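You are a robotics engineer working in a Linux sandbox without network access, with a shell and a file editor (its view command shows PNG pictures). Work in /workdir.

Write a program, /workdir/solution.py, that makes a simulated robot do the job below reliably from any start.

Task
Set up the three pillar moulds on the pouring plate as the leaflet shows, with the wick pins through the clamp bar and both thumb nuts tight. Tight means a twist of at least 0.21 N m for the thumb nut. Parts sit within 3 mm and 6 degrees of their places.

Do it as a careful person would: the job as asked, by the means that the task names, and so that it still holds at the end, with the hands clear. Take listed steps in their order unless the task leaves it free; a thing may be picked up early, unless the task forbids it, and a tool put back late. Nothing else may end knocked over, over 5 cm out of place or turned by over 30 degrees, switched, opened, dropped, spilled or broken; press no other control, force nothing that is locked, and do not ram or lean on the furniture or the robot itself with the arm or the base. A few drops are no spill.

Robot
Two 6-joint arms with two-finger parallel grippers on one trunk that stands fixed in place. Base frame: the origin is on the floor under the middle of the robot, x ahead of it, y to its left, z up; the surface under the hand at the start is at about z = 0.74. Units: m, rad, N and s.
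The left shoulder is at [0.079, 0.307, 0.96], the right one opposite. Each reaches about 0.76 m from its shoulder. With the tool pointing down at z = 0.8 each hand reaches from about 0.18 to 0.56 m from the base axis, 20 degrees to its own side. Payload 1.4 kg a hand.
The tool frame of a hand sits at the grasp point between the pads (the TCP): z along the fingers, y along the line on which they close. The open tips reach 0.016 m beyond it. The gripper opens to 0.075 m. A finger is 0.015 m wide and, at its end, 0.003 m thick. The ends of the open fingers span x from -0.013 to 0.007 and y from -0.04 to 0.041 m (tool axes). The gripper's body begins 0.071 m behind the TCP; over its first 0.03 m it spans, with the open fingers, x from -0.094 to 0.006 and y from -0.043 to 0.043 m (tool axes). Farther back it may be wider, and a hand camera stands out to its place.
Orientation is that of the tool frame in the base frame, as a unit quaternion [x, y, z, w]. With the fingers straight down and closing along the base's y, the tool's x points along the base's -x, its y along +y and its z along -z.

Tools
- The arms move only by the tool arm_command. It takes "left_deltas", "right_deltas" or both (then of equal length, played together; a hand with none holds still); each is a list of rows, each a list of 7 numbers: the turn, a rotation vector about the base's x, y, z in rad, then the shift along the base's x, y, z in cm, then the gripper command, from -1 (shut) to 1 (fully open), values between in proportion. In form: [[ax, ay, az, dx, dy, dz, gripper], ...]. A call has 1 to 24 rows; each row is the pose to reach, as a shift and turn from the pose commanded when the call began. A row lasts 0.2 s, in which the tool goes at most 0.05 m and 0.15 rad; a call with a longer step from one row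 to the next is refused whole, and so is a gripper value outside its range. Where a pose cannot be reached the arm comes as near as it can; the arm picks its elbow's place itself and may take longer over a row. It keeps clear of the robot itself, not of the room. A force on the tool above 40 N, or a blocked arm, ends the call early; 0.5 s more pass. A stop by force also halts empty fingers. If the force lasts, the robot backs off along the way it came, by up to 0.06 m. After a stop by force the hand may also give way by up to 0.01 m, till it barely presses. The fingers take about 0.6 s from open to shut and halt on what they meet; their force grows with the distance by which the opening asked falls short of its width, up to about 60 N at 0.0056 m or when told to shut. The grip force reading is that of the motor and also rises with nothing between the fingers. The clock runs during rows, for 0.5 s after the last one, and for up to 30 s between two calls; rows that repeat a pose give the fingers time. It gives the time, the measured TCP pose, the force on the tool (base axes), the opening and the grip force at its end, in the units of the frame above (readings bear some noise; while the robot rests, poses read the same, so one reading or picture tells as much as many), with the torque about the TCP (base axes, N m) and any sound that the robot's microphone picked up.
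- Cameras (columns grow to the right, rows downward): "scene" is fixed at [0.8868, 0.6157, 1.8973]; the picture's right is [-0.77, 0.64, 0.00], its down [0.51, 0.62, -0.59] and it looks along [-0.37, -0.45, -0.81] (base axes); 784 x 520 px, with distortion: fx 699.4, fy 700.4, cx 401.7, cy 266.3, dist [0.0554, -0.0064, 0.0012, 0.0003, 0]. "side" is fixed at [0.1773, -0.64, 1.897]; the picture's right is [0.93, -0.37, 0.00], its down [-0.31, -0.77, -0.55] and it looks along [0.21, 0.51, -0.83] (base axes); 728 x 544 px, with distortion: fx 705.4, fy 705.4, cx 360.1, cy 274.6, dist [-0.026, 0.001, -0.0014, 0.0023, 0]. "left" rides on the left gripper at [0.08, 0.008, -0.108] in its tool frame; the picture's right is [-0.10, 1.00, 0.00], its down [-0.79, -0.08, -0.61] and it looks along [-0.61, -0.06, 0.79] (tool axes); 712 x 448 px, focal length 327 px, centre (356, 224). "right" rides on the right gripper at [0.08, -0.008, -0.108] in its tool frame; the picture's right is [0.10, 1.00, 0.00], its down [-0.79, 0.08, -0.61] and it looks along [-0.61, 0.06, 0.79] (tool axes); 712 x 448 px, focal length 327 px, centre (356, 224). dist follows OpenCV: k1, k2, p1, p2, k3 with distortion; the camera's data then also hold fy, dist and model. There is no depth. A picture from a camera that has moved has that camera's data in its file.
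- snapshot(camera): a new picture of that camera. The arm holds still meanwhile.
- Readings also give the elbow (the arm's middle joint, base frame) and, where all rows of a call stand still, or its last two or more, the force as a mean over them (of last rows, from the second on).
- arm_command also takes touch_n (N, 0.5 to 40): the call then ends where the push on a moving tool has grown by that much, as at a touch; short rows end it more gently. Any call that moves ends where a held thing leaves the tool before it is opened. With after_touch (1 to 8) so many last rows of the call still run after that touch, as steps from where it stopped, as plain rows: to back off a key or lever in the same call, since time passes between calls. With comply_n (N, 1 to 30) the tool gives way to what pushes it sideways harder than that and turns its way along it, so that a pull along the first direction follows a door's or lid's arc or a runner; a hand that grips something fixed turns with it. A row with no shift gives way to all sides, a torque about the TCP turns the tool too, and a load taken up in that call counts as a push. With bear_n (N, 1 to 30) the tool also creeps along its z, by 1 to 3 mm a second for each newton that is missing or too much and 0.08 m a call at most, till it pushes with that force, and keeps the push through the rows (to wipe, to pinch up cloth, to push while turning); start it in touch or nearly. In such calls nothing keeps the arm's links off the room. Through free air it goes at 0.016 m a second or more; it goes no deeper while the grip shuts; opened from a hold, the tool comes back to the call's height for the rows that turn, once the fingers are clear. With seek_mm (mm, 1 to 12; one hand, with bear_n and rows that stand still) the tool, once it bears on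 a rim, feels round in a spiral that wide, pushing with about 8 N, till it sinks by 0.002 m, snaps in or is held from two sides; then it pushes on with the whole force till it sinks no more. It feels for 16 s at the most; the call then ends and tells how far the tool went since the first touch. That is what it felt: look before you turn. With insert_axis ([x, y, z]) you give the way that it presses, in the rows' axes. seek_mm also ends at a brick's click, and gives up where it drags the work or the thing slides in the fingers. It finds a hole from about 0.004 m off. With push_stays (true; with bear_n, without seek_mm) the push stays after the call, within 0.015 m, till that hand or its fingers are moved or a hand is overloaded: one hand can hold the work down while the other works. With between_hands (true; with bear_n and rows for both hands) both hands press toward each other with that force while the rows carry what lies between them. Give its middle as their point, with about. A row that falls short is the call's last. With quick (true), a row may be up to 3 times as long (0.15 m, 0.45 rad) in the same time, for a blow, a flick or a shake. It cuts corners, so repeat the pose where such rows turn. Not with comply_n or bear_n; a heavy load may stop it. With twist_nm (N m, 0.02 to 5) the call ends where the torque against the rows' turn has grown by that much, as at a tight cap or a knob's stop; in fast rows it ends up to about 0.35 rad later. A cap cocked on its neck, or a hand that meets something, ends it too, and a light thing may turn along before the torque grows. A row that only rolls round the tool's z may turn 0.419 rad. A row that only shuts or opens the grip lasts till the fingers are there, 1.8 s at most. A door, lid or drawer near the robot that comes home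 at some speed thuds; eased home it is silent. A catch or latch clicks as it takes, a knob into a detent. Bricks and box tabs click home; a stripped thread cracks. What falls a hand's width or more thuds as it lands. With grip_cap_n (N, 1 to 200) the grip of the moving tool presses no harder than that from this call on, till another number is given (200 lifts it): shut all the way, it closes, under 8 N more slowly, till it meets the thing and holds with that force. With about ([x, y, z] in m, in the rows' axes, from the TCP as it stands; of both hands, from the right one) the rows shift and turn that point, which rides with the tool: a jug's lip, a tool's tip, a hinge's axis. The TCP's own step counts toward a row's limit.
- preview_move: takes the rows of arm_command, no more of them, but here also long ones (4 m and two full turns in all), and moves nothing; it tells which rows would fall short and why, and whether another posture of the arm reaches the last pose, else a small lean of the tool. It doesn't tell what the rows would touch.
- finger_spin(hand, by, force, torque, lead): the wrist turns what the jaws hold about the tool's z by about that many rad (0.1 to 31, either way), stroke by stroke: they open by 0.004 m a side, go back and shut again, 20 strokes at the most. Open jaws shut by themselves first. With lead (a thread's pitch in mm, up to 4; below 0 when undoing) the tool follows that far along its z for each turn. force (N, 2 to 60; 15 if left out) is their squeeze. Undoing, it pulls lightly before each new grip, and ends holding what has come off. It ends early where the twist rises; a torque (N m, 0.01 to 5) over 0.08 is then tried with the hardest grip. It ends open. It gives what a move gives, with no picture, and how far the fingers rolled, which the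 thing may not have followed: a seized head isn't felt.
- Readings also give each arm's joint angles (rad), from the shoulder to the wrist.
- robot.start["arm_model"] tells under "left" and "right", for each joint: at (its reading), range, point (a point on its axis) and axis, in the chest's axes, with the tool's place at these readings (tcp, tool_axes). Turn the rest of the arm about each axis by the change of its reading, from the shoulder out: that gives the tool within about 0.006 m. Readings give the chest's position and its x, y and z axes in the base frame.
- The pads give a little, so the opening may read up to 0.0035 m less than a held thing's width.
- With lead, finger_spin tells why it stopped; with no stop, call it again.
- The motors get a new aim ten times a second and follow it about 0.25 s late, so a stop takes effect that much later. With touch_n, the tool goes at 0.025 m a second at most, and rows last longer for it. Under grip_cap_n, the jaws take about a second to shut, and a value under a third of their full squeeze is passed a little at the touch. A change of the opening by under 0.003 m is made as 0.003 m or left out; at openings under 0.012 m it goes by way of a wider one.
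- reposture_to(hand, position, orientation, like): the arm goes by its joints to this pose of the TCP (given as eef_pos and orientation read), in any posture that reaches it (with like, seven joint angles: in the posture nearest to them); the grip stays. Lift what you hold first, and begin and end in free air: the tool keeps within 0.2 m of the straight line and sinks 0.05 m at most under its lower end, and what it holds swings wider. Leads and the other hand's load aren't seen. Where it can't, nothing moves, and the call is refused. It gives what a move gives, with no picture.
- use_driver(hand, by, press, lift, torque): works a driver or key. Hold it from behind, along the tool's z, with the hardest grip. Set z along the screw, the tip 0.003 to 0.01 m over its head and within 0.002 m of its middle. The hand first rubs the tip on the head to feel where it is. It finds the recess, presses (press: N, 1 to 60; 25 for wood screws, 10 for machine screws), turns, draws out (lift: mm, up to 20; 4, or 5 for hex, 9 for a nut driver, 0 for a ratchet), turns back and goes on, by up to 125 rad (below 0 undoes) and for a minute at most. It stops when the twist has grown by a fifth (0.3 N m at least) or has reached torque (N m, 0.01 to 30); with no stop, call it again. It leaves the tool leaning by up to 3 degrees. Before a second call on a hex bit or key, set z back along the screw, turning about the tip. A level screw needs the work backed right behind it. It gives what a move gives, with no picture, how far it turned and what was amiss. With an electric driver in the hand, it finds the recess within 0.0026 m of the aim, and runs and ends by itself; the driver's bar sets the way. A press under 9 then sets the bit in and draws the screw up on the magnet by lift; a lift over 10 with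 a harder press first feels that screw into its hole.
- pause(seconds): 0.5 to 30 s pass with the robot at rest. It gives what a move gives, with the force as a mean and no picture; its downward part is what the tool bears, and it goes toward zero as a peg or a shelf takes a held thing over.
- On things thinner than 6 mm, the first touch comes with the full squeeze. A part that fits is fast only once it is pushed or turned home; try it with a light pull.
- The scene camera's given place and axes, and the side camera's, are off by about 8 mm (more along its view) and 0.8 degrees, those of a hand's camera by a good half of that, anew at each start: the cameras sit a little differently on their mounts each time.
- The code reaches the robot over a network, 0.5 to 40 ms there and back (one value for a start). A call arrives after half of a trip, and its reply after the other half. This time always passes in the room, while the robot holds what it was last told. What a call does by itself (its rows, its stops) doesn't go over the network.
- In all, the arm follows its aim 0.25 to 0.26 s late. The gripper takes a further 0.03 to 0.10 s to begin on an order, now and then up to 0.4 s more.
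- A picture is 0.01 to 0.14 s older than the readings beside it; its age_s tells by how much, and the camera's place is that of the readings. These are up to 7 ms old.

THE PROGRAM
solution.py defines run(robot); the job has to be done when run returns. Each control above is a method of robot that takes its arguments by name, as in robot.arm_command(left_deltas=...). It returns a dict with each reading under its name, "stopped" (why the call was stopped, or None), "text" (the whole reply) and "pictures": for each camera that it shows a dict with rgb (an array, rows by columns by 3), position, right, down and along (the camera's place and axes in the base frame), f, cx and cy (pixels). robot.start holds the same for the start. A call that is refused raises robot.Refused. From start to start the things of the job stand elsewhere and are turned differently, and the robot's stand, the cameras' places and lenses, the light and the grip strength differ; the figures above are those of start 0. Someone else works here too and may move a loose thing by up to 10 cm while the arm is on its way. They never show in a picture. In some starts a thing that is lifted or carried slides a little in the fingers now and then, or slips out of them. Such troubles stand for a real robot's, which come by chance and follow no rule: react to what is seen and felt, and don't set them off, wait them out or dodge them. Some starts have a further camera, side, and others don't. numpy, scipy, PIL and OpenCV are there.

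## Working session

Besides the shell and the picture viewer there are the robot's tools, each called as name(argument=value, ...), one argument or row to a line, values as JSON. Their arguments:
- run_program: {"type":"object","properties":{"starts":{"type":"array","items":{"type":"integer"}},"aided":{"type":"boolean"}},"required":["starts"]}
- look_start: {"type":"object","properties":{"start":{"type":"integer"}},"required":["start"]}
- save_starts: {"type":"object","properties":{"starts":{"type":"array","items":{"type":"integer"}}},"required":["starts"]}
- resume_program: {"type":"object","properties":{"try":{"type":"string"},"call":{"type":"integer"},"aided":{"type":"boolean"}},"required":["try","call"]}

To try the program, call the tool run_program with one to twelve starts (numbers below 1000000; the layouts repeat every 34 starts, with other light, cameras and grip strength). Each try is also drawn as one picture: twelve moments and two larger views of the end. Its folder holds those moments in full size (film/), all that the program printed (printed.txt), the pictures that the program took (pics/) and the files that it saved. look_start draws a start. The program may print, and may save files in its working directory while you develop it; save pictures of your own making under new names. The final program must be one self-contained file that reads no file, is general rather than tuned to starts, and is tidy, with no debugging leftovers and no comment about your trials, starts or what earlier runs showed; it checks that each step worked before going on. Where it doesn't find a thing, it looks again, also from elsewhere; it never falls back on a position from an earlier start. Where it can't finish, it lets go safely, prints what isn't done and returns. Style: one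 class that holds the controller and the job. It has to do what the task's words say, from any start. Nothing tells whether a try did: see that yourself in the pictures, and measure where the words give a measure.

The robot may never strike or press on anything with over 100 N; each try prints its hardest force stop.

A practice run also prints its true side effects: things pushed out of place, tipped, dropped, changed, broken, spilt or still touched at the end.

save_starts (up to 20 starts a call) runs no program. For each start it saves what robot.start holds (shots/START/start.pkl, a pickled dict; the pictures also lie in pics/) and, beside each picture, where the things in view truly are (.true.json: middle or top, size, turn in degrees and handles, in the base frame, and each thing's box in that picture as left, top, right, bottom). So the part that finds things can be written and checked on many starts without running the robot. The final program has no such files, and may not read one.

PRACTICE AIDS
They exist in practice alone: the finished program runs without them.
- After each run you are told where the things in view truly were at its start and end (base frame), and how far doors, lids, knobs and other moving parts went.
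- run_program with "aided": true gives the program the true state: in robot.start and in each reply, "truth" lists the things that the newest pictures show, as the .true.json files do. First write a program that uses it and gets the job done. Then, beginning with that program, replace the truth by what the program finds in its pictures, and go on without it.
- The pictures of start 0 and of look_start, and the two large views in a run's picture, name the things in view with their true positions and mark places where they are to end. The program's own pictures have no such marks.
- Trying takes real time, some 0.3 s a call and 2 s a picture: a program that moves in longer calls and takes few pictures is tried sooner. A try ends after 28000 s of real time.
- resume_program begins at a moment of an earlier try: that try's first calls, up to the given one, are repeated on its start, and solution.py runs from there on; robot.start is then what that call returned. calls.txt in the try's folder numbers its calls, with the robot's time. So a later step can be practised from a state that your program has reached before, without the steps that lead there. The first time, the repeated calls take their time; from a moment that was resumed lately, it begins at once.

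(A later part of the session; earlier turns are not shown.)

run_program(
  starts=[0,5,23,3,6,14,28,12,16,9,27,33],
  aided=true,
)

```text
start 0: the program ran to its end; ended at 356 s after 211 calls; force stops 0; side effects: none; picture: runs/033_start0/film.png
truly, at the start (base frame, m): pouring plate middle [0.514, 0.046, 0.822], turned -89.0 degrees; hexagon seal middle [0.45, 0.274, 0.761], turned -89.0 degrees; wick pin middle [0.548, 0.366, 0.805], turned -89.0 degrees; hexagon mould tube middle [0.359, -0.187, 0.793], turned -89.0 degrees; round seal middle [0.35, 0.272, 0.761], turned -89.0 degrees; wick pin middle [0.448, 0.364, 0.805], turned -89.0 degrees; round mould tube middle [0.559, -0.184, 0.793], turned -89.0 degrees; square seal middle [0.55, 0.276, 0.761], turned -89.0 degrees; wick pin middle [0.348, 0.362, 0.805], turned -89.0 degrees; square mould tube middle [0.459, -0.186, 0.793], turned -89.0 degrees; clamp bar middle [0.371, 0.065, 0.757], turned -98.0 degrees; nylon collar middle [0.36, -0.277, 0.755], turned -89.0 degrees; nylon collar middle [0.425, -0.276, 0.755], turned -89.0 degrees; thumb nut middle [0.495, -0.275, 0.758], turned -89.0 degrees; thumb nut middle [0.565, -0.274, 0.758], turned -89.0 degrees; pillar mould work board middle [0.454, 0.044, 0.745], turned -89.0 degrees
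truly, at the end (base frame, m): pouring plate middle [0.514, 0.045, 0.822], turned -89.0 degrees; hexagon seal middle [0.513, 0.124, 0.773], turned -89.0 degrees; wick pin middle [0.513, 0.124, 0.829], turned -144.0 degrees; hexagon mould tube middle [0.455, 0.254, 0.793], turned -31.0 degrees; round seal middle [0.514, 0.045, 0.773], turned -95.0 degrees; wick pin middle [0.515, 0.045, 0.829], turned -131.0 degrees; round mould tube middle [0.559, -0.184, 0.793], turned -89.0 degrees; square seal middle [0.516, -0.033, 0.773], turned -89.0 degrees; wick pin middle [0.516, -0.033, 0.829], turned -151.0 degrees; square mould tube middle [0.459, -0.186, 0.793], turned -89.0 degrees; clamp bar middle [0.371, 0.065, 0.757], turned -98.0 degrees; nylon collar middle [0.36, -0.277, 0.755], turned -89.0 degrees; nylon collar middle [0.425, -0.276, 0.755], turned -89.0 degrees; thumb nut middle [0.495, -0.275, 0.758], turned -89.0 degrees; thumb nut middle [0.565, -0.274, 0.758], turned -89.0 degrees; lavender pane middle [0.603, 0.57, 0.807], turned -90.0 degrees
TROUBLE 175 the plate is not where it was
TROUBLE 180 the plate is not where it was
TROUBLE 185 the plate is not where it was
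TROUBLE 190 the plate is not where it was
TROUBLE 195 the plate is not where it was
TROUBLE 200 the plate is not where it was
FAILED hexagon tube at the hexagon pocket the plate is not where it was

start 5: the program ran to its end; ended at 980 s after 611 calls; force stops 0; side effects: none; picture: runs/033_start5/film.png
truly, at the start (base frame, m): pouring plate middle [0.56, 0.183, 0.822], turned -91.0 degrees; hexagon seal middle [0.503, 0.413, 0.761], turned -91.0 degrees; wick pin middle [0.604, 0.502, 0.805], turned -91.0 degrees; hexagon mould tube middle [0.397, -0.045, 0.793], turned -91.0 degrees; round seal middle [0.403, 0.415, 0.761], turned -91.0 degrees; wick pin middle [0.504, 0.503, 0.805], turned -91.0 degrees; round mould tube middle [0.597, -0.048, 0.793], turned -91.0 degrees; square seal middle [0.603, 0.412, 0.761], turned -91.0 degrees; wick pin middle [0.404, 0.505, 0.805], turned -91.0 degrees; square mould tube middle [0.497, -0.047, 0.793], turned -91.0 degrees; clamp bar middle [0.41, 0.185, 0.757], turned -91.0 degrees; nylon collar middle [0.395, -0.135, 0.755], turned -91.0 degrees; nylon collar middle [0.46, -0.136, 0.755], turned -91.0 degrees; thumb nut middle [0.53, -0.137, 0.758], turned -91.0 degrees; thumb nut middle [0.6, -0.138, 0.758], turned -91.0 degrees; pillar mould work board middle [0.5, 0.183, 0.745], turned -91.0 degrees
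truly, at the end (base frame, m): pouring plate middle [0.507, 0.186, 0.822], turned -91.0 degrees; hexagon seal middle [0.509, 0.265, 0.773], turned -91.0 degrees; wick pin middle [0.506, 0.187, 0.829], turned -131.0 degrees; hexagon mould tube middle [0.509, 0.265, 0.817], turned -92.0 degrees; round seal middle [0.506, 0.187, 0.773], turned -179.0 degrees; wick pin middle [0.508, 0.265, 0.829], turned -155.0 degrees; round mould tube middle [0.506, 0.187, 0.817], turned -73.0 degrees; square seal middle [0.505, 0.108, 0.773], turned -91.0 degrees; wick pin middle [0.505, 0.108, 0.829], turned -149.0 degrees; square mould tube middle [0.505, 0.108, 0.817], turned -91.0 degrees; clamp bar middle [0.507, 0.187, 0.866], turned 89.0 degrees; nylon collar middle [0.505, 0.056, 0.876], turned -76.0 degrees; nylon collar middle [0.51, 0.316, 0.876], turned -41.0 degrees; thumb nut middle [0.509, 0.316, 0.888], turned -78.0 degrees; thumb nut middle [0.504, 0.056, 0.888], turned -43.0 degrees

start 23: the program ran to its end; ended at 1015 s after 618 calls; force stops 0; side effects: none; picture: runs/033_start23/film.png
truly, at the start (base frame, m): pouring plate middle [0.565, 0.295, 0.822], turned -92.0 degrees; hexagon seal middle [0.511, 0.526, 0.761], turned -92.0 degrees; wick pin middle [0.614, 0.613, 0.805], turned -92.0 degrees; hexagon mould tube middle [0.398, 0.069, 0.793], turned -92.0 degrees; round seal middle [0.411, 0.529, 0.761], turned -92.0 degrees; wick pin middle [0.514, 0.616, 0.805], turned -92.0 degrees; round mould tube middle [0.598, 0.063, 0.793], turned -92.0 degrees; square seal middle [0.611, 0.523, 0.761], turned -92.0 degrees; wick pin middle [0.414, 0.619, 0.805], turned -92.0 degrees; square mould tube middle [0.498, 0.066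, 0.793], turned -92.0 degrees; clamp bar middle [0.441, 0.269, 0.757], turned -73.0 degrees; nylon collar middle [0.395, -0.021, 0.755], turned -92.0 degrees; nylon collar middle [0.46, -0.023, 0.755], turned -92.0 degrees; thumb nut middle [0.53, -0.025, 0.758], turned -92.0 degrees; thumb nut middle [0.6, -0.027, 0.758], turned -92.0 degrees; pillar mould work board middle [0.505, 0.296, 0.745], turned -92.0 degrees
truly, at the end (base frame, m): pouring plate middle [0.493, 0.298, 0.822], turned -92.0 degrees; hexagon seal middle [0.496, 0.375, 0.773], turned -93.0 degrees; wick pin middle [0.489, 0.219, 0.829], turned -133.0 degrees; hexagon mould tube middle [0.496, 0.376, 0.817], turned 26.0 degrees; round seal middle [0.492, 0.298, 0.773], turned -112.0 degrees; wick pin middle [0.496, 0.375, 0.829], turned -95.0 degrees; round mould tube middle [0.491, 0.298, 0.817], turned -67.0 degrees; square seal middle [0.489, 0.219, 0.773], turned -93.0 degrees; wick pin middle [0.492, 0.298, 0.829], turned -142.0 degrees; square mould tube middle [0.489, 0.219, 0.817], turned -93.0 degrees; clamp bar middle [0.493, 0.297, 0.866], turned 87.0 degrees; nylon collar middle [0.487, 0.168, 0.876], turned -73.0 degrees; nylon collar middle [0.499, 0.427, 0.876], turned -47.0 degrees; thumb nut middle [0.498, 0.427, 0.888], turned -111.0 degrees; thumb nut middle [0.487, 0.168, 0.888], turned -34.0 degrees; pillar mould work board middle [0.505, 0.296, 0.745], turned -92.0 degrees

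start 3: the program ran to its end; ended at 923 s after 561 calls; force stops 0; side effects: none; picture: runs/033_start3/film.png
truly, at the start (base frame, m): pouring plate middle [0.417, 0.254, 0.822], turned -92.0 degrees; hexagon seal middle [0.364, 0.485, 0.761], turned -92.0 degrees; wick pin middle [0.467, 0.572, 0.805], turned -92.0 degrees; hexagon mould tube middle [0.249, 0.029, 0.793], turned -92.0 degrees; round seal middle [0.264, 0.489, 0.761], turned -92.0 degrees; wick pin middle [0.367, 0.575, 0.805], turned -92.0 degrees; round mould tube middle [0.449, 0.022, 0.793], turned -92.0 degrees; square seal middle [0.464, 0.482, 0.761], turned -92.0 degrees; wick pin middle [0.267, 0.579, 0.805], turned -92.0 degrees; square mould tube middle [0.349, 0.026, 0.793], turned -92.0 degrees; clamp bar middle [0.267, 0.259, 0.757], turned -92.0 degrees; nylon collar middle [0.246, -0.061, 0.755], turned -92.0 degrees; nylon collar middle [0.311, -0.063, 0.755], turned -92.0 degrees; thumb nut middle [0.381, -0.065, 0.758], turned -92.0 degrees; thumb nut middle [0.451, -0.068, 0.758], turned -92.0 degrees; pillar mould work board middle [0.357, 0.256, 0.745], turned -92.0 degrees
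truly, at the end (base frame, m): pouring plate middle [0.416, 0.254, 0.822], turned -92.0 degrees; hexagon seal middle [0.419, 0.333, 0.773], turned -152.0 degrees; wick pin middle [0.418, 0.332, 0.829], turned -73.0 degrees; hexagon mould tube middle [0.419, 0.332, 0.817], turned -93.0 degrees; round seal middle [0.416, 0.254, 0.773], turned -99.0 degrees; wick pin middle [0.416, 0.254, 0.829], turned -141.0 degrees; round mould tube middle [0.415, 0.254, 0.817], turned -66.0 degrees; square seal middle [0.413, 0.176, 0.773], turned -92.0 degrees; wick pin middle [0.413, 0.176, 0.829], turned -113.0 degrees; square mould tube middle [0.413, 0.176, 0.817], turned 177.0 degrees; clamp bar middle [0.416, 0.255, 0.866], turned -92.0 degrees; nylon collar middle [0.412, 0.124, 0.876], turned -141.0 degrees; nylon collar middle [0.422, 0.384, 0.876], turned 59.0 degrees; thumb nut middle [0.421, 0.384, 0.888], turned -23.0 degrees; thumb nut middle [0.412, 0.124, 0.888], turned -86.0 degrees; pillar mould work board middle [0.357, 0.256, 0.745], turned -92.0 degrees

start 6: the program ran to its end; ended at 1139 s after 758 calls; force stops 0; side effects: none; picture: runs/033_start6/film.png
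truly, at the start (base frame, m): pouring plate middle [0.551, 0.145, 0.822], turned -92.0 degrees; hexagon seal middle [0.497, 0.377, 0.761], turned -92.0 degrees; wick pin middle [0.6, 0.464, 0.805], turned -92.0 degrees; hexagon mould tube middle [0.384, -0.08, 0.793], turned -92.0 degrees; round seal middle [0.397, 0.379, 0.761], turned -92.0 degrees; wick pin middle [0.5, 0.466, 0.805], turned -92.0 degrees; round mould tube middle [0.584, -0.086, 0.793], turned -92.0 degrees; square seal middle [0.597, 0.374, 0.761], turned -92.0 degrees; wick pin middle [0.4, 0.469, 0.805], turned -92.0 degrees; square mould tube middle [0.484, -0.083, 0.793], turned -92.0 degrees; clamp bar middle [0.418, 0.151, 0.757], turned -103.0 degrees; nylon collar middle [0.381, -0.17, 0.755], turned -92.0 degrees; nylon collar middle [0.446, -0.172, 0.755], turned -92.0 degrees; thumb nut middle [0.516, -0.174, 0.758], turned -92.0 degrees; thumb nut middle [0.586, -0.176, 0.758], turned -92.0 degrees
truly, at the end (base frame, m): pouring plate middle [0.551, 0.144, 0.822], turned -92.0 degrees; hexagon seal middle [0.553, 0.222, 0.773], turned -93.0 degrees; wick pin middle [0.553, 0.221, 0.829], turned -84.0 degrees; hexagon mould tube middle [0.552, 0.222, 0.817], turned -34.0 degrees; round seal middle [0.55, 0.143, 0.773], turned -125.0 degrees; wick pin middle [0.55, 0.144, 0.829], turned -122.0 degrees; round mould tube middle [0.549, 0.144, 0.817], turned -60.0 degrees; square seal middle [0.548, 0.065, 0.773], turned -92.0 degrees; wick pin middle [0.548, 0.065, 0.829], turned -155.0 degrees; square mould tube middle [0.548, 0.065, 0.817], turned -93.0 degrees; clamp bar middle [0.551, 0.143, 0.866], turned -92.0 degrees; nylon collar middle [0.547, 0.014, 0.876], turned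 -70.0 degrees; nylon collar middle [0.555, 0.273, 0.876], turned -37.0 degrees; thumb nut middle [0.554, 0.274, 0.888], turned -77.0 degrees; thumb nut middle [0.547, 0.014, 0.888], turned -34.0 degrees
TROUBLE 160 the wick pin does not sit in its place
TROUBLE 176 the grip on the wick pin failed
TROUBLE 550 the thumb nut is not where it was
TROUBLE 553 the thumb nut is not where it was
TROUBLE 556 the thumb nut is not where it was
TROUBLE 729 the thumb nut is not where it was
TROUBLE 743 the thumb nut is not where it was

start 14: the program ran to its end; ended at 396 s after 230 calls; force stops 0; side effects: none; picture: runs/033_start14/film.png
truly, at the start (base frame, m): pouring plate middle [0.563, 0.041, 0.822], turned -91.0 degrees; hexagon seal middle [0.507, 0.272, 0.761], turned -91.0 degrees; wick pin middle [0.608, 0.361, 0.805], turned -91.0 degrees; hexagon mould tube middle [0.398, -0.186, 0.793], turned -91.0 degrees; round seal middle [0.407, 0.274, 0.761], turned -91.0 degrees; wick pin middle [0.508, 0.362, 0.805], turned -91.0 degrees; round mould tube middle [0.598, -0.189, 0.793], turned -91.0 degrees; square seal middle [0.607, 0.271, 0.761], turned -91.0 degrees; wick pin middle [0.408, 0.364, 0.805], turned -91.0 degrees; square mould tube middle [0.498, -0.187, 0.793], turned -91.0 degrees; clamp bar middle [0.413, 0.044, 0.757], turned -91.0 degrees; nylon collar middle [0.397, -0.276, 0.755], turned -91.0 degrees; nylon collar middle [0.462, -0.277, 0.755], turned -91.0 degrees; thumb nut middle [0.532, -0.278, 0.758], turned -91.0 degrees; thumb nut middle [0.602, -0.279, 0.758], turned -91.0 degrees; pillar mould work board middle [0.503, 0.042, 0.745], turned -91.0 degrees
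truly, at the end (base frame, m): pouring plate middle [0.544, 0.043, 0.822], turned -90.0 degrees; hexagon seal middle [0.544, 0.12, 0.773], turned -91.0 degrees; wick pin middle [0.543, 0.043, 0.829], turned -119.0 degrees; hexagon mould tube middle [0.44, 0.256, 0.793], turned -89.0 degrees; round seal middle [0.544, 0.043, 0.773], turned -117.0 degrees; wick pin middle [0.544, 0.12, 0.829], turned -85.0 degrees; round mould tube middle [0.598, -0.189, 0.793], turned -91.0 degrees; square seal middle [0.543, -0.036, 0.773], turned -90.0 degrees; wick pin middle [0.543, -0.035, 0.829], turned -137.0 degrees; square mould tube middle [0.498, -0.188, 0.793], turned -91.0 degrees; clamp bar middle [0.413, 0.044, 0.757], turned -91.0 degrees; nylon collar middle [0.397, -0.276, 0.755], turned -91.0 degrees; nylon collar middle [0.462, -0.277, 0.755], turned -91.0 degrees; thumb nut middle [0.532, -0.278, 0.758], turned -91.0 degrees; thumb nut middle [0.602, -0.279, 0.758], turned -91.0 degrees
TROUBLE 36 the plate slipped out of the fingers
TROUBLE 194 the plate is not where it was
TROUBLE 199 the plate is not where it was
TROUBLE 204 the plate is not where it was
TROUBLE 209 the plate is not where it was
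TROUBLE 214 the plate is not where it was
TROUBLE 219 the plate is not where it was
FAILED hexagon tube at the hexagon pocket the plate is not where it was

start 28: the program ran to its end; ended at 556 s after 329 calls; force stops 2, the hardest at 64 N; side effects: mr tube round on the floor; picture: runs/033_start28/film.png
truly, at the start (base frame, m): pouring plate middle [0.508, 0.08, 0.822], turned -90.0 degrees; hexagon seal middle [0.448, 0.31, 0.761], turned -90.0 degrees; wick pin middle [0.548, 0.4, 0.805], turned -90.0 degrees; hexagon mould tube middle [0.348, -0.15, 0.793], turned -90.0 degrees; round seal middle [0.348, 0.31, 0.761], turned -90.0 degrees; wick pin middle [0.448, 0.4, 0.805], turned -90.0 degrees; round mould tube middle [0.548, -0.15, 0.793], turned -90.0 degrees; square seal middle [0.548, 0.31, 0.761], turned -90.0 degrees; wick pin middle [0.348, 0.4, 0.805], turned -90.0 degrees; square mould tube middle [0.448, -0.15, 0.793], turned -90.0 degrees; clamp bar middle [0.358, 0.08, 0.757], turned -90.0 degrees; nylon collar middle [0.348, -0.24, 0.755], turned -90.0 degrees; nylon collar middle [0.413, -0.24, 0.755], turned -90.0 degrees; thumb nut middle [0.483, -0.24, 0.758], turned -90.0 degrees; thumb nut middle [0.553, -0.24, 0.758], turned -90.0 degrees; lavender pane middle [0.603, 0.57, 0.807], turned -90.0 degrees
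truly, at the end (base frame, m): pouring plate middle [0.342, 0.089, 0.822], turned -107.0 degrees; hexagon seal middle [0.365, 0.163, 0.773], turned -167.0 degrees; wick pin middle [0.374, 0.163, 0.83], turned -162.0 degrees; hexagon mould tube middle [0.365, 0.163, 0.817], turned -167.0 degrees; round seal middle [0.342, 0.089, 0.773], turned -143.0 degrees; wick pin middle [0.287, 0.093, 0.764], turned -64.0 degrees; round mould tube middle [0.175, 0.505, 0.025], turned -80.0 degrees; square seal middle [0.32, 0.013, 0.773], turned -107.0 degrees; wick pin middle [0.322, 0.013, 0.829], turned -167.0 degrees; square mould tube middle [0.32, 0.013, 0.817], turned -107.0 degrees; clamp bar middle [0.383, 0.085, 0.856], turned -88.0 degrees; nylon collar middle [0.348, -0.24, 0.755], turned -90.0 degrees; nylon collar middle [0.413, -0.24, 0.755], turned -90.0 degrees; thumb nut middle [0.483, -0.24, 0.758], turned -90.0 degrees; thumb nut middle [0.553, -0.24, 0.758], turned -90.0 degrees; lavender pane middle [0.603, 0.57, 0.807], turned -90.0 degrees
TROUBLE 300 the clamp bar does not go home
TROUBLE 304 the left arm was stopped
TROUBLE 306 the left arm was stopped
TROUBLE 307 the left arm was stopped
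TROUBLE 315 the clamp bar is not where it was
TROUBLE 328 the clamp bar is out of reach
FAILED clamp bar on the clamp bar is out of reach

start 12: the program ran to its end; ended at 271 s after 121 calls; force stops 1, the hardest at 40 N; side effects: none; picture: runs/033_start12/film.png
truly, at the start (base frame, m): pouring plate middle [0.41, 0.125, 0.822], turned -91.0 degrees; hexagon seal middle [0.355, 0.356, 0.761], turned -91.0 degrees; wick pin middle [0.456, 0.444, 0.805], turned -91.0 degrees; hexagon mould tube middle [0.246, -0.102, 0.793], turned -91.0 degrees; round seal middle [0.255, 0.357, 0.761], turned -91.0 degrees; wick pin middle [0.356, 0.446, 0.805], turned -91.0 degrees; round mould tube middle [0.446, -0.106, 0.793], turned -91.0 degrees; square seal middle [0.455, 0.354, 0.761], turned -91.0 degrees; wick pin middle [0.256, 0.447, 0.805], turned -91.0 degrees; square mould tube middle [0.346, -0.104, 0.793], turned -91.0 degrees; clamp bar middle [0.307, 0.099, 0.757], turned 91.0 degrees; nylon collar middle [0.245, -0.192, 0.755], turned -91.0 degrees; nylon collar middle [0.31, -0.194, 0.755], turned -91.0 degrees; thumb nut middle [0.38, -0.195, 0.758], turned -91.0 degrees; thumb nut middle [0.45, -0.196, 0.758], turned -91.0 degrees; lavender pane middle [0.503, 0.62, 0.807], turned -90.0 degrees
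truly, at the end (base frame, m): pouring plate middle [0.41, 0.125, 0.822], turned -91.0 degrees; hexagon seal middle [0.412, 0.203, 0.774], turned -151.0 degrees; wick pin middle [0.456, 0.444, 0.805], turned -91.0 degrees; hexagon mould tube middle [0.246, -0.102, 0.793], turned -91.0 degrees; round seal middle [0.255, 0.357, 0.761], turned -91.0 degrees; wick pin middle [0.356, 0.446, 0.805], turned -91.0 degrees; round mould tube middle [0.446, -0.106, 0.793], turned -91.0 degrees; square seal middle [0.455, 0.354, 0.761], turned -91.0 degrees; wick pin middle [0.256, 0.447, 0.805], turned -91.0 degrees; square mould tube middle [0.346, -0.104, 0.793], turned -91.0 degrees; clamp bar middle [0.307, 0.099, 0.757], turned 91.0 degrees; nylon collar middle [0.245, -0.192, 0.755], turned -91.0 degrees; nylon collar middle [0.31, -0.194, 0.755], turned -91.0 degrees; thumb nut middle [0.38, -0.195, 0.758], turned -91.0 degrees; thumb nut middle [0.45, -0.196, 0.758], turned -91.0 degrees; lavender pane middle [0.503, 0.62, 0.807], turned -90.0 degrees
TROUBLE 45 the left arm was stopped
TROUBLE 48 the hexagon seal is not where it was
TROUBLE 119 no hexagon seal is to be seen
TROUBLE 119 no hexagon seal is to be seen
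TROUBLE 119 no hexagon seal is to be seen
TROUBLE 119 no hexagon seal is to be seen
FAILED hexagon seal at the hexagon pocket no hexagon seal is to be seen

start 16: the program ran to its end; ended at 1071 s after 637 calls; force stops 0; side effects: none; picture: runs/033_start16/film.png
truly, at the start (base frame, m): pouring plate middle [0.552, 0.281, 0.822], turned -89.0 degrees; hexagon seal middle [0.486, 0.509, 0.761], turned -89.0 degrees; wick pin middle [0.584, 0.602, 0.805], turned -89.0 degrees; hexagon mould tube middle [0.398, 0.047, 0.793], turned -89.0 degrees; round seal middle [0.386, 0.506, 0.761], turned -89.0 degrees; wick pin middle [0.484, 0.599, 0.805], turned -89.0 degrees; round mould tube middle [0.598, 0.052, 0.793], turned -89.0 degrees; square seal middle [0.586, 0.512, 0.761], turned -89.0 degrees; wick pin middle [0.384, 0.596, 0.805], turned -89.0 degrees; square mould tube middle [0.498, 0.049, 0.793], turned -89.0 degrees; clamp bar middle [0.43, 0.312, 0.757], turned -84.0 degrees; nylon collar middle [0.401, -0.043, 0.755], turned -89.0 degrees; nylon collar middle [0.465, -0.042, 0.755], turned -89.0 degrees; thumb nut middle [0.535, -0.04, 0.758], turned -89.0 degrees; thumb nut middle [0.605, -0.038, 0.758], turned -89.0 degrees
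truly, at the end (base frame, m): pouring plate middle [0.492, 0.281, 0.822], turned -89.0 degrees; hexagon seal middle [0.49, 0.359, 0.773], turned -89.0 degrees; wick pin middle [0.493, 0.281, 0.829], turned -124.0 degrees; hexagon mould tube middle [0.49, 0.359, 0.817], turned -90.0 degrees; round seal middle [0.493, 0.281, 0.773], turned 176.0 degrees; wick pin middle [0.49, 0.358, 0.829], turned -89.0 degrees; round mould tube middle [0.493, 0.281, 0.817], turned -66.0 degrees; square seal middle [0.495, 0.203, 0.773], turned -89.0 degrees; wick pin middle [0.495, 0.203, 0.829], turned -85.0 degrees; square mould tube middle [0.495, 0.203, 0.817], turned -90.0 degrees; clamp bar middle [0.493, 0.28, 0.866], turned 91.0 degrees; nylon collar middle [0.496, 0.151, 0.876], turned -60.0 degrees; nylon collar middle [0.49, 0.41, 0.876], turned -27.0 degrees; thumb nut middle [0.489, 0.411, 0.888], turned -43.0 degrees; thumb nut middle [0.496, 0.151, 0.888], turned -67.0 degrees; pillar mould work board middle [0.492, 0.279, 0.745], turned -89.0 degrees
TROUBLE 71 the clamp bar is not where it was

start 9: the program ran to its end; ended at 1061 s after 619 calls; force stops 0; side effects: none; picture: runs/033_start9/film.png
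truly, at the start (base frame, m): pouring plate middle [0.456, 0.097, 0.822], turned -88.0 degrees; hexagon seal middle [0.388, 0.325, 0.761], turned -88.0 degrees; wick pin middle [0.485, 0.418, 0.805], turned -88.0 degrees; hexagon mould tube middle [0.303, -0.138, 0.793], turned -88.0 degrees; round seal middle [0.288, 0.322, 0.761], turned -88.0 degrees; wick pin middle [0.385, 0.415, 0.805], turned -88.0 degrees; round mould tube middle [0.503, -0.132, 0.793], turned -88.0 degrees; square seal middle [0.488, 0.328, 0.761], turned -88.0 degrees; wick pin middle [0.286, 0.412, 0.805], turned -88.0 degrees; square mould tube middle [0.403, -0.135, 0.793], turned -88.0 degrees; clamp bar middle [0.306, 0.092, 0.757], turned -88.0 degrees; nylon collar middle [0.306, -0.228, 0.755], turned -88.0 degrees; nylon collar middle [0.371, -0.226, 0.755], turned -88.0 degrees; thumb nut middle [0.441, -0.224, 0.758], turned -88.0 degrees; thumb nut middle [0.511, -0.221, 0.758], turned -88.0 degrees; lavender pane middle [0.553, 0.62, 0.807], turned -90.0 degrees
truly, at the end (base frame, m): pouring plate middle [0.456, 0.097, 0.822], turned -88.0 degrees; hexagon seal middle [0.454, 0.175, 0.773], turned -148.0 degrees; wick pin middle [0.454, 0.176, 0.829], turned -143.0 degrees; hexagon mould tube middle [0.454, 0.175, 0.817], turned -89.0 degrees; round seal middle [0.456, 0.097, 0.773], turned -58.0 degrees; wick pin middle [0.456, 0.098, 0.829], turned 156.0 degrees; round mould tube middle [0.455, 0.097, 0.817], turned -78.0 degrees; square seal middle [0.458, 0.019, 0.773], turned -89.0 degrees; wick pin middle [0.458, 0.02, 0.829], turned -168.0 degrees; square mould tube middle [0.458, 0.019, 0.817], turned 1.0 degrees; clamp bar middle [0.457, 0.096, 0.866],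 turned -88.0 degrees; nylon collar middle [0.461, -0.033, 0.876], turned -119.0 degrees; nylon collar middle [0.453, 0.226, 0.876], turned -41.0 degrees; thumb nut middle [0.452, 0.227, 0.888], turned -41.0 degrees; thumb nut middle [0.46, -0.033, 0.888], turned -70.0 degrees; lavender pane middle [0.553, 0.62, 0.807], turned -90.0 degrees
TROUBLE 58 the round seal is not where it was

start 27: the program ran to its end; ended at 1072 s after 618 calls; force stops 0; side effects: none; picture: runs/033_start27/film.png
truly, at the start (base frame, m): pouring plate middle [0.466, 0.055, 0.822], turned -91.0 degrees; hexagon seal middle [0.411, 0.286, 0.761], turned -91.0 degrees; wick pin middle [0.513, 0.374, 0.805], turned -91.0 degrees; hexagon mould tube middle [0.302, -0.172, 0.793], turned -91.0 degrees; round seal middle [0.311, 0.288, 0.761], turned -91.0 degrees; wick pin middle [0.413, 0.376, 0.805], turned -91.0 degrees; round mould tube middle [0.502, -0.176, 0.793], turned -91.0 degrees; square seal middle [0.511, 0.284, 0.761], turned -91.0 degrees; wick pin middle [0.313, 0.378, 0.805], turned -91.0 degrees; square mould tube middle [0.402, -0.174, 0.793], turned -91.0 degrees; clamp bar middle [0.339, 0.055, 0.757], turned -106.0 degrees; nylon collar middle [0.3, -0.262, 0.755], turned -91.0 degrees; nylon collar middle [0.365, -0.263, 0.755], turned -91.0 degrees; thumb nut middle [0.435, -0.264, 0.758], turned -91.0 degrees; thumb nut middle [0.505, -0.266, 0.758], turned -91.0 degrees; lavender pane middle [0.553, 0.57, 0.807], turned -90.0 degrees
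truly, at the end (base frame, m): pouring plate middle [0.465, 0.056, 0.822], turned -92.0 degrees; hexagon seal middle [0.467, 0.134, 0.773], turned -152.0 degrees; wick pin middle [0.467, 0.134, 0.829], turned -147.0 degrees; hexagon mould tube middle [0.467, 0.134, 0.817], turned -92.0 degrees; round seal middle [0.465, 0.055, 0.773], turned 151.0 degrees; wick pin middle [0.466, 0.055, 0.829], turned -139.0 degrees; round mould tube middle [0.465, 0.055, 0.817], turned -68.0 degrees; square seal middle [0.463, -0.022, 0.773], turned -92.0 degrees; wick pin middle [0.462, -0.022, 0.829], turned -173.0 degrees; square mould tube middle [0.463, -0.022, 0.817], turned -93.0 degrees; clamp bar middle [0.465, 0.055, 0.866], turned -92.0 degrees; nylon collar middle [0.461, -0.074, 0.876], turned -121.0 degrees; nylon collar middle [0.469, 0.185, 0.876], turned -41.0 degrees; thumb nut middle [0.469, 0.186, 0.888], turned -31.0 degrees; thumb nut middle [0.462, -0.074, 0.888], turned -56.0 degrees; lavender pane middle [0.553, 0.57, 0.807], turned -90.0 degrees
TROUBLE 266 the clamp bar is not where it was
TROUBLE 371 the thumb nut slipped out of the fingers
TROUBLE 384 the thumb nut slipped out of the fingers

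start 33: the program ran to its end; ended at 1020 s after 665 calls; force stops 0; side effects: none; picture: runs/033_start33/film.png
truly, at the start (base frame, m): pouring plate middle [0.464, 0.23, 0.822], turned -91.0 degrees; hexagon seal middle [0.409, 0.461, 0.761], turned -91.0 degrees; wick pin middle [0.511, 0.549, 0.805], turned -91.0 degrees; hexagon mould tube middle [0.3, 0.003, 0.793], turned -91.0 degrees; round seal middle [0.309, 0.463, 0.761], turned -91.0 degrees; wick pin middle [0.411, 0.551, 0.805], turned -91.0 degrees; round mould tube middle [0.5, -0.001, 0.793], turned -91.0 degrees; square seal middle [0.509, 0.459, 0.761], turned -91.0 degrees; wick pin middle [0.311, 0.553, 0.805], turned -91.0 degrees; square mould tube middle [0.4, 0.001, 0.793], turned -91.0 degrees; clamp bar middle [0.314, 0.233, 0.757], turned -91.0 degrees; nylon collar middle [0.298, -0.087, 0.755], turned -91.0 degrees; nylon collar middle [0.363, -0.088, 0.755], turned -91.0 degrees; thumb nut middle [0.433, -0.09, 0.758], turned -91.0 degrees; thumb nut middle [0.503, -0.091, 0.758], turned -91.0 degrees; pillar mould work board middle [0.404, 0.231, 0.745], turned -91.0 degrees
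truly, at the end (base frame, m): pouring plate middle [0.461, 0.23, 0.822], turned -92.0 degrees; hexagon seal middle [0.464, 0.308, 0.773], turned -152.0 degrees; wick pin middle [0.464, 0.308, 0.829], turned -146.0 degrees; hexagon mould tube middle [0.464, 0.308, 0.817], turned -153.0 degrees; round seal middle [0.461, 0.231, 0.773], turned -142.0 degrees; wick pin middle [0.46, 0.23, 0.829], turned -107.0 degrees; round mould tube middle [0.46, 0.231, 0.817], turned -76.0 degrees; square seal middle [0.458, 0.153, 0.773], turned -92.0 degrees; wick pin middle [0.457, 0.153, 0.829], turned -112.0 degrees; square mould tube middle [0.458, 0.153, 0.817], turned 177.0 degrees; clamp bar middle [0.462, 0.231, 0.866], turned -92.0 degrees; nylon collar middle [0.457, 0.101, 0.876], turned -49.0 degrees; nylon collar middle [0.467, 0.361, 0.876], turned -81.0 degrees; thumb nut middle [0.466, 0.36, 0.888], turned -19.0 degrees; thumb nut middle [0.456, 0.1, 0.888], turned -88.0 degrees; pillar mould work board middle [0.404, 0.231, 0.745], turned -91.0 degrees
TROUBLE 280 the clamp bar does not go home
TROUBLE 303 the clamp bar does not go home
```

```bash
cd /workdir; for k in 0 5 23 3 6 14 28 12 16 9 27 33; do echo $k $(grep CHECKPOINT runs/033_start$k/log.txt | tail -1); done; echo; sed -n '/^STEP 8/,/TROUBLE 180/p' runs/033_start0/log.txt | cut -c1-230
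```

```text
0 CHECKPOINT stage 8 call 163 t=268.3 cpu=49 clock=23:43:24
5 CHECKPOINT stage 21 call 610 t=976.0 cpu=78 clock=00:03:18
23 CHECKPOINT stage 21 call 617 t=1010.9 cpu=76 clock=00:03:50
3 CHECKPOINT stage 21 call 560 t=918.8 cpu=72 clock=00:01:24
6 CHECKPOINT stage 21 call 757 t=1134.6 cpu=84 clock=00:07:04
14 CHECKPOINT stage 8 call 185 t=313.2 cpu=64 clock=23:44:00
28 CHECKPOINT stage 11 call 269 t=406.1 cpu=56 clock=23:46:33
12 CHECKPOINT stage 2 call 26 t=75.4 cpu=29 clock=23:37:48
16 CHECKPOINT stage 21 call 636 t=1067.3 cpu=91 clock=00:04:55
9 CHECKPOINT stage 21 call 618 t=1056.7 cpu=83 clock=00:04:57
27 CHECKPOINT stage 21 call 617 t=1067.7 cpu=90 clock=00:02:18
33 CHECKPOINT stage 21 call 664 t=1016.1 cpu=84 clock=00:04:11

STEP 8 hexagon tube at the hexagon pocket
 grasp hexagon tube 1.7 left 40
  look 165 left t=272.9 [-0.9  1.1  0.2] [0.1 0.1 0.1] rtu1.02 stu1.06 htu1.05 cco1.09 0.2 
  look 167 left t=274.6 [-0.3 -0.2  0.5] [-0.  -0.1 -0. ] stu0.99 htu1.00 cco1.00 0.2 
  jaws 45.5 34.7
  look 175 left t=288.2 [ 0.7  0.5 -0.6] [ 0.  -0.1 -0.1] htu1.06 0.2  slid [ 0.2  0.  -1.1] [-0.1 -0.2 -0. ]
 TROUBLE 175 288.2 RuntimeError('the plate is not where it was')
  look 178 left t=293.4 [-0.1 -0.4  0.2] [ 0.   0.  -0.1] ppl0.94 cba1.10 hse0.91 wpi0.88 sse0.86 htu1.07 wpi1.00 0.3  slid [-1.6  0.2  6.2] [-0.4 -3.7 -0.4]
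  look 180 left t=297.7 [-0.2  0.3 -0.2] [ 0.  -0.   0.1] htu1.04 0.2  slid [-0.1 -0.1  0.1] [ 0.2 -0.   0.1]
 TROUBLE 180 297.7 RuntimeError('the plate is not where it was')
```

```bash
cd /workdir; sed -n '/^STEP 2 /,/TROUBLE 119/p' runs/033_start12/log.txt | cut -c1-230 | head -40; cat runs/033_start12/truth.txt | head -2 | cut -c1-600; cat dev/lk.py
```

```text
STEP 2 hexagon seal at the hexagon pocket
 grasp hexagon seal 0.0 left 0
  look 28 left t=78.7 [ 1.  -0.4  0.9] [0.1 0.  0.3] ppl0.98 hse1.07 wpi1.13 wpi1.10 sse1.03 wpi1.11 0.3 
  look 30 left t=80.5 [0.4 0.2 0.7] [-0.4 -0.  -0.4] ppl0.92 hse1.06 wpi1.04 wpi1.05 sse1.08 wpi1.07 0.2 
  jaws 35.6 13.0
  look 36 left t=93.0 [ 0.2 -1.7  0.2] [ 0.3 -0.2  0.2] ppl0.99 cba1.05 hse1.05 rtu1.06 sse1.08 0.3  slid [0.1 0.  0.1] [ 0.   0.1 -0.1]
  look 38 left t=94.7 [-0.1 -0.2 -0.2] [-0.   0.  -0.1] ppl0.96 cba1.05 hse1.03 rtu1.07 sse1.08 0.3  slid [-0.1 -0.   0. ] [ 0.  0. -0.]
    off [-0.5 -0.4 -3.4] [-0.1  0.  -0.1] [[0.2, 0.7, 3.2]]
  look 43 left t=103.1 [ 0.  -0.5  0.9] [-0.1 -0.1 -0. ] ppl0.96 cba1.02 hse0.98 rtu1.03 0.2  slid [-0.2  0.   0.1] [-0.1 -0.2  0. ]
    off [-0.1 -1.2 -2.5] [-0.2 -0.3 -0.1] [[0.2, 0.7, 3.2]]
    off [-0.1 -1.2 -2.5] [-0.2 -0.3 -0.1] [[0.2, 0.7, 3.2]]
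   ! 45 105.3 stopped in row 2 (left hand): the force on the tool passed its limit at 40 N (the readings are from after the stop); the commanded pose is now the measured one {} [395. 201. 791.] 46.7
   cmp hexagon seal [393.3 201.6 774. ] [-19.7  -3.4  -0. ] -30.9 -151.0 tilt 2 rel [-80.   2.  23.]
 TROUBLE 45 105.3 RuntimeError('the left arm was stopped')
 grasp hexagon seal 0.1 left 0
  look 48 left t=109.0 [-0.1  0.9 -1.8] [0.1 0.1 0. ] ppl0.99 cba0.98 hse0.39 sse1.01 0.3 
  FORGET hexagon seal [390. 204. 900.] 0.39356405722044624
 TROUBLE 48 109.0 RuntimeError('the hexagon seal is not where it was')
  look 50 left t=111.3 [-0.1  0.2 -0.2] [-0.1 -0.1 -0.1] ppl0.96 cba1.09 wpi1.05 sse1.04 0.2 
  finds [] 34
  look 52 left t=114.1 [0.1 0.3 0.6] [-0.1  0.1  0. ] ppl0.98 cba1.07 wpi1.09 wpi1.08 sse0.98 0.2 
  finds [] 35
  look 54 left t=117.0 [-0.  -0.4 -0.7] [ 0.  -0.   0.1] ppl0.94 cba0.89 wpi1.09 sse1.03 0.1 
  finds [] 36
  look 56 left t=120.5 [-0.1  1.4  0.8] [0.1 0.  0.3] ppl0.92 rtu1.06 stu1.06 0.2 
  finds [] 37
  look 58 left t=123.7 [-0.1 -0.6 -0.2] [ 0.1  0.1 -0.3] ppl0.97 cba1.08 stu1.04 htu1.06 sse1.01 0.2 
  finds [] 38
  look 60 left t=127.2 [-0.1  0.3  0.4] [-0.1 -0.2  0.1] ppl1.01 cba1.08 wpi1.03 rse1.03 0.1 
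  finds [] 38
  look 62 left t=131.8 [-0.2 -0.3  0.2] [ 0.1  0.1 -0.1] ppl0.92 cba1.08 wpi1.04 wpi1.06 rse1.02 0.1 
  finds [] 39
  look 64 left t=135.2 [-0.3  0.4 -0.1] [-0.2  0.1  0. ] ppl0.99 wpi1.07 wpi1.07 wpi1.04 0.1 
  finds [] 40
  look 66 left t=140.0 [-0.9 -0.4 -0.8] [0.  0.  0.2] ppl0.90 cba0.99 wpi1.05 sse0.92 0.1 
  finds [] 41
  look 70 right t=151.3 [-0.6 -0.9 -0.3] [-0.2  0.2  0.2] ppl0.99 cba1.10 rtu1.15 tnu1.04 0.2 
  finds [] 42
  look 72 right t=154.3 [-1.7  2.   0.1] [ 0.2 -0.   0. ] ppl1.06 cba1.10 rtu1.09 stu1.11 htu1.08 tnu1.00 tnu0.98 0.2 
  finds [] 43
45 [('plate', [0.41, 0.125, 0.822], 0), ('hexagon seal', [0.413, 0.205, 0.774], 2), ('wick pin', [0.456, 0.444, 0.805], 0), ('hexagon tube', [0.246, -0.102, 0.793], 0), ('round seal', [0.255, 0.357, 0.761], 0), ('wick pin', [0.356, 0.446, 0.805], 0), ('round tube', [0.446, -0.106, 0.793], 0), ('square seal', [0.455, 0.354, 0.761], 0), ('wick pin', [0.256, 0.447, 0.805], 0), ('square tube', [0.346, -0.104, 0.793], 0), ('clamp bar', [0.307, 0.099, 0.757], 0), ('collar', [0.245, -0.192, 0.755], 0), ('collar', [0.31, -0.194, 0.755], 0), ('thumb nut', [0.38, -0.195, 0.758], 0), ('thumb nut', [0.45,
48 [('plate', [0.41, 0.125, 0.822], 0), ('hexagon seal', [0.412, 0.203, 0.774], 1), ('wick pin', [0.456, 0.444, 0.805], 0), ('hexagon tube', [0.246, -0.102, 0.793], 0), ('round seal', [0.255, 0.357, 0.761], 0), ('wick pin', [0.356, 0.446, 0.805], 0), ('round tube', [0.446, -0.106, 0.793], 0), ('square seal', [0.455, 0.354, 0.761], 0), ('wick pin', [0.256, 0.447, 0.805], 0), ('square tube', [0.346, -0.104, 0.793], 0), ('clamp bar', [0.307, 0.099, 0.757], 0), ('collar', [0.245, -0.192, 0.755], 0), ('collar', [0.31, -0.194, 0.755], 0), ('thumb nut', [0.38, -0.195, 0.758], 0), ('thumb nut', [0.45,
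import sys,glob
exec(''.join(open(f).read() for f in sorted(glob.glob('/workdir/src/[a-z]_*.py'))))
def draw(m,view,things=None,scale=2):
    im=cv2.resize(np.clip(view.image,0,255).astype('uint8'),None,fx=scale,fy=scale,interpolation=cv2.INTER_CUBIC)
    for t in things or m.things:
        T=m.expect(view,t)[0]; e=m.outline(view,t.shape,m.blockers(view,t),T)
        for u,v in m.pixels(view,put(T,e.points)): cv2.circle(im,(int((u+.5)*scale),int((v+.5)*scale)),1,(255,0,0) if t.score is None or t.score<.5 else (0,255,0),-1)
    return im
def replay(f):
    m=Dev.load(f); a=m.arms[m.hand]; v=m.view(a,m.picture); return m,a,v
if __name__=='__main__':
    out=[]
    for f in sys.argv[1:]:
        m,a,v=replay(f); m.study(v); print([(t.name,round(t.score,2)) for t in m.things if t.score is not None])
        out.append(draw(m,v)[::-1,::-1])
    cv2.imwrite('/workdir/v/m.png',np.vstack(out)[...,::-1])
```

```bash
cd /workdir; sed -n '1,/^STEP 2 /p' runs/033_start12/log.txt | cut -c1-260; sed -i 's/t.score<.5/t.score<GOOD/' dev/lk.py; python3 dev/lk.py runs/033_start12/lk_43.pkl
```

```text
STEP 0 parts found
  look 3 left t=7.8 [0. 0. 0.] [0. 0. 0.]  0.0 
  finds [('plate', 0.67, [422.0, 107.0]), ('plate', 0.66, [423.0, 107.0])] 5
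  look 5 left t=14.8 [-1.7  1.2  0.3] [ 0.5 -0.1 -0.3] ppl1.14 0.2 
  finds [('clamp bar', 0.75, [289.0, 100.0]), ('clamp bar', 0.69, [287.0, 178.0]), ('clamp bar', 0.66, [288.0, 152.0]), ('clamp bar', 0.63, [285.0, 227.0]), ('clamp bar', 0.63, [290.0, 86.0]), ('clamp bar', 0.61, [286.0, 217.0]), ('clamp bar', 0.6, [292.0, 22.
  look 7 left t=23.1 [-1.1  1.7 -0.6] [-0.2  0.  -0.5] ppl1.17 cba1.23 0.1 
  finds [('hexagon seal', 0.71, [335.0, 358.0]), ('wick pin', 0.71, [337.0, 447.0]), ('hexagon seal', 0.71, [336.0, 358.0]), ('round tube', 0.56, [337.0, 158.0]), ('round tube', 0.56, [337.0, 158.0]), ('collar', 0.53, [334.0, 444.0])] 15
  FORGET round tube [338. 160. 751.] 0.3059447000083288
  look 9 left t=29.7 [-0.3  1.2 -0.8] [-0.1 -0.1  0.6] ppl1.08 cba1.10 rtu0.31 0.2 
  finds [] 18
  look 11 left t=34.3 [-0.8 -0.  -0.5] [ 0.1  0.1 -0.3] ppl1.08 cba1.17 0.1 
  finds [] 21
  look 13 left t=38.8 [-0.7 -0.6  0.3] [ 0.1  0.  -0. ] ppl1.07 cba1.17 0.2 
  finds [('collar', 0.72, [292.0, -193.0]), ('round tube', 0.7, [428.0, -104.0]), ('square tube', 0.7, [328.0, -103.0]), ('square tube', 0.7, [328.0, -103.0]), ('hexagon tube', 0.69, [229.0, -101.0]), ('hexagon tube', 0.56, [427.0, -104.0]), ('hexagon tube', 0
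  FORGET wick pin [426. -39. 751.] 0.24135597292285915
  look 17 right t=53.2 [-9.4 -4.   3.4] [-1.2  3.9  0.8] ppl1.12 cba1.19 rtu1.20 stu1.20 wpi0.24 0.5 
  finds [('thumb nut', 0.65, [433.0, -193.0])] 25
  look 19 right t=56.8 [ 0.3 -1.6 -0.2] [ 0.  -0.1 -0.2] ppl1.15 cba1.17 cco1.08 rtu1.16 stu1.07 htu1.17 0.2 
  finds [('thumb nut', 0.66, [364.0, -194.0])] 27
  look 21 right t=60.7 [-0.7 -0.4 -1. ] [-0.1 -0.  -0.1] ppl1.07 stu1.08 htu1.06 0.1 
  finds [('collar', 0.69, [228.0, -192.0])] 28
  look 24 left t=70.6 [-0.9 -0.4 -0.9] [ 0.  -0.1  0.2] ppl1.07 cba1.16 0.2 
  finds [('wick pin', 0.73, [437.0, 444.0]), ('square seal', 0.69, [436.0, 354.0]), ('square seal', 0.69, [436.0, 354.0])] 29
  look 26 left t=75.4 [-1.2 -1.  -0.6] [ 0.2  0.1 -0.1] ppl1.06 cba1.17 hse1.04 wpi1.15 0.1 
  finds [('wick pin', 0.72, [236.0, 448.0]), ('wick pin', 0.71, [237.0, 449.0]), ('round seal', 0.7, [235.0, 359.0]), ('wick pin', 0.52, [355.0, 456.0])] 29
CHECKPOINT stage 1 call 26 t=75.4 cpu=29 clock=23:37:48
STEP 1 plate within reach
CHECKPOINT stage 2 call 26 t=75.4 cpu=29 clock=23:37:48
STEP 2 hexagon seal at the hexagon pocket
[('plate', np.float64(0.96)), ('clamp bar', np.float64(1.02)), ('hexagon seal', np.float64(0.98)), ('round tube', np.float64(1.03))]
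```

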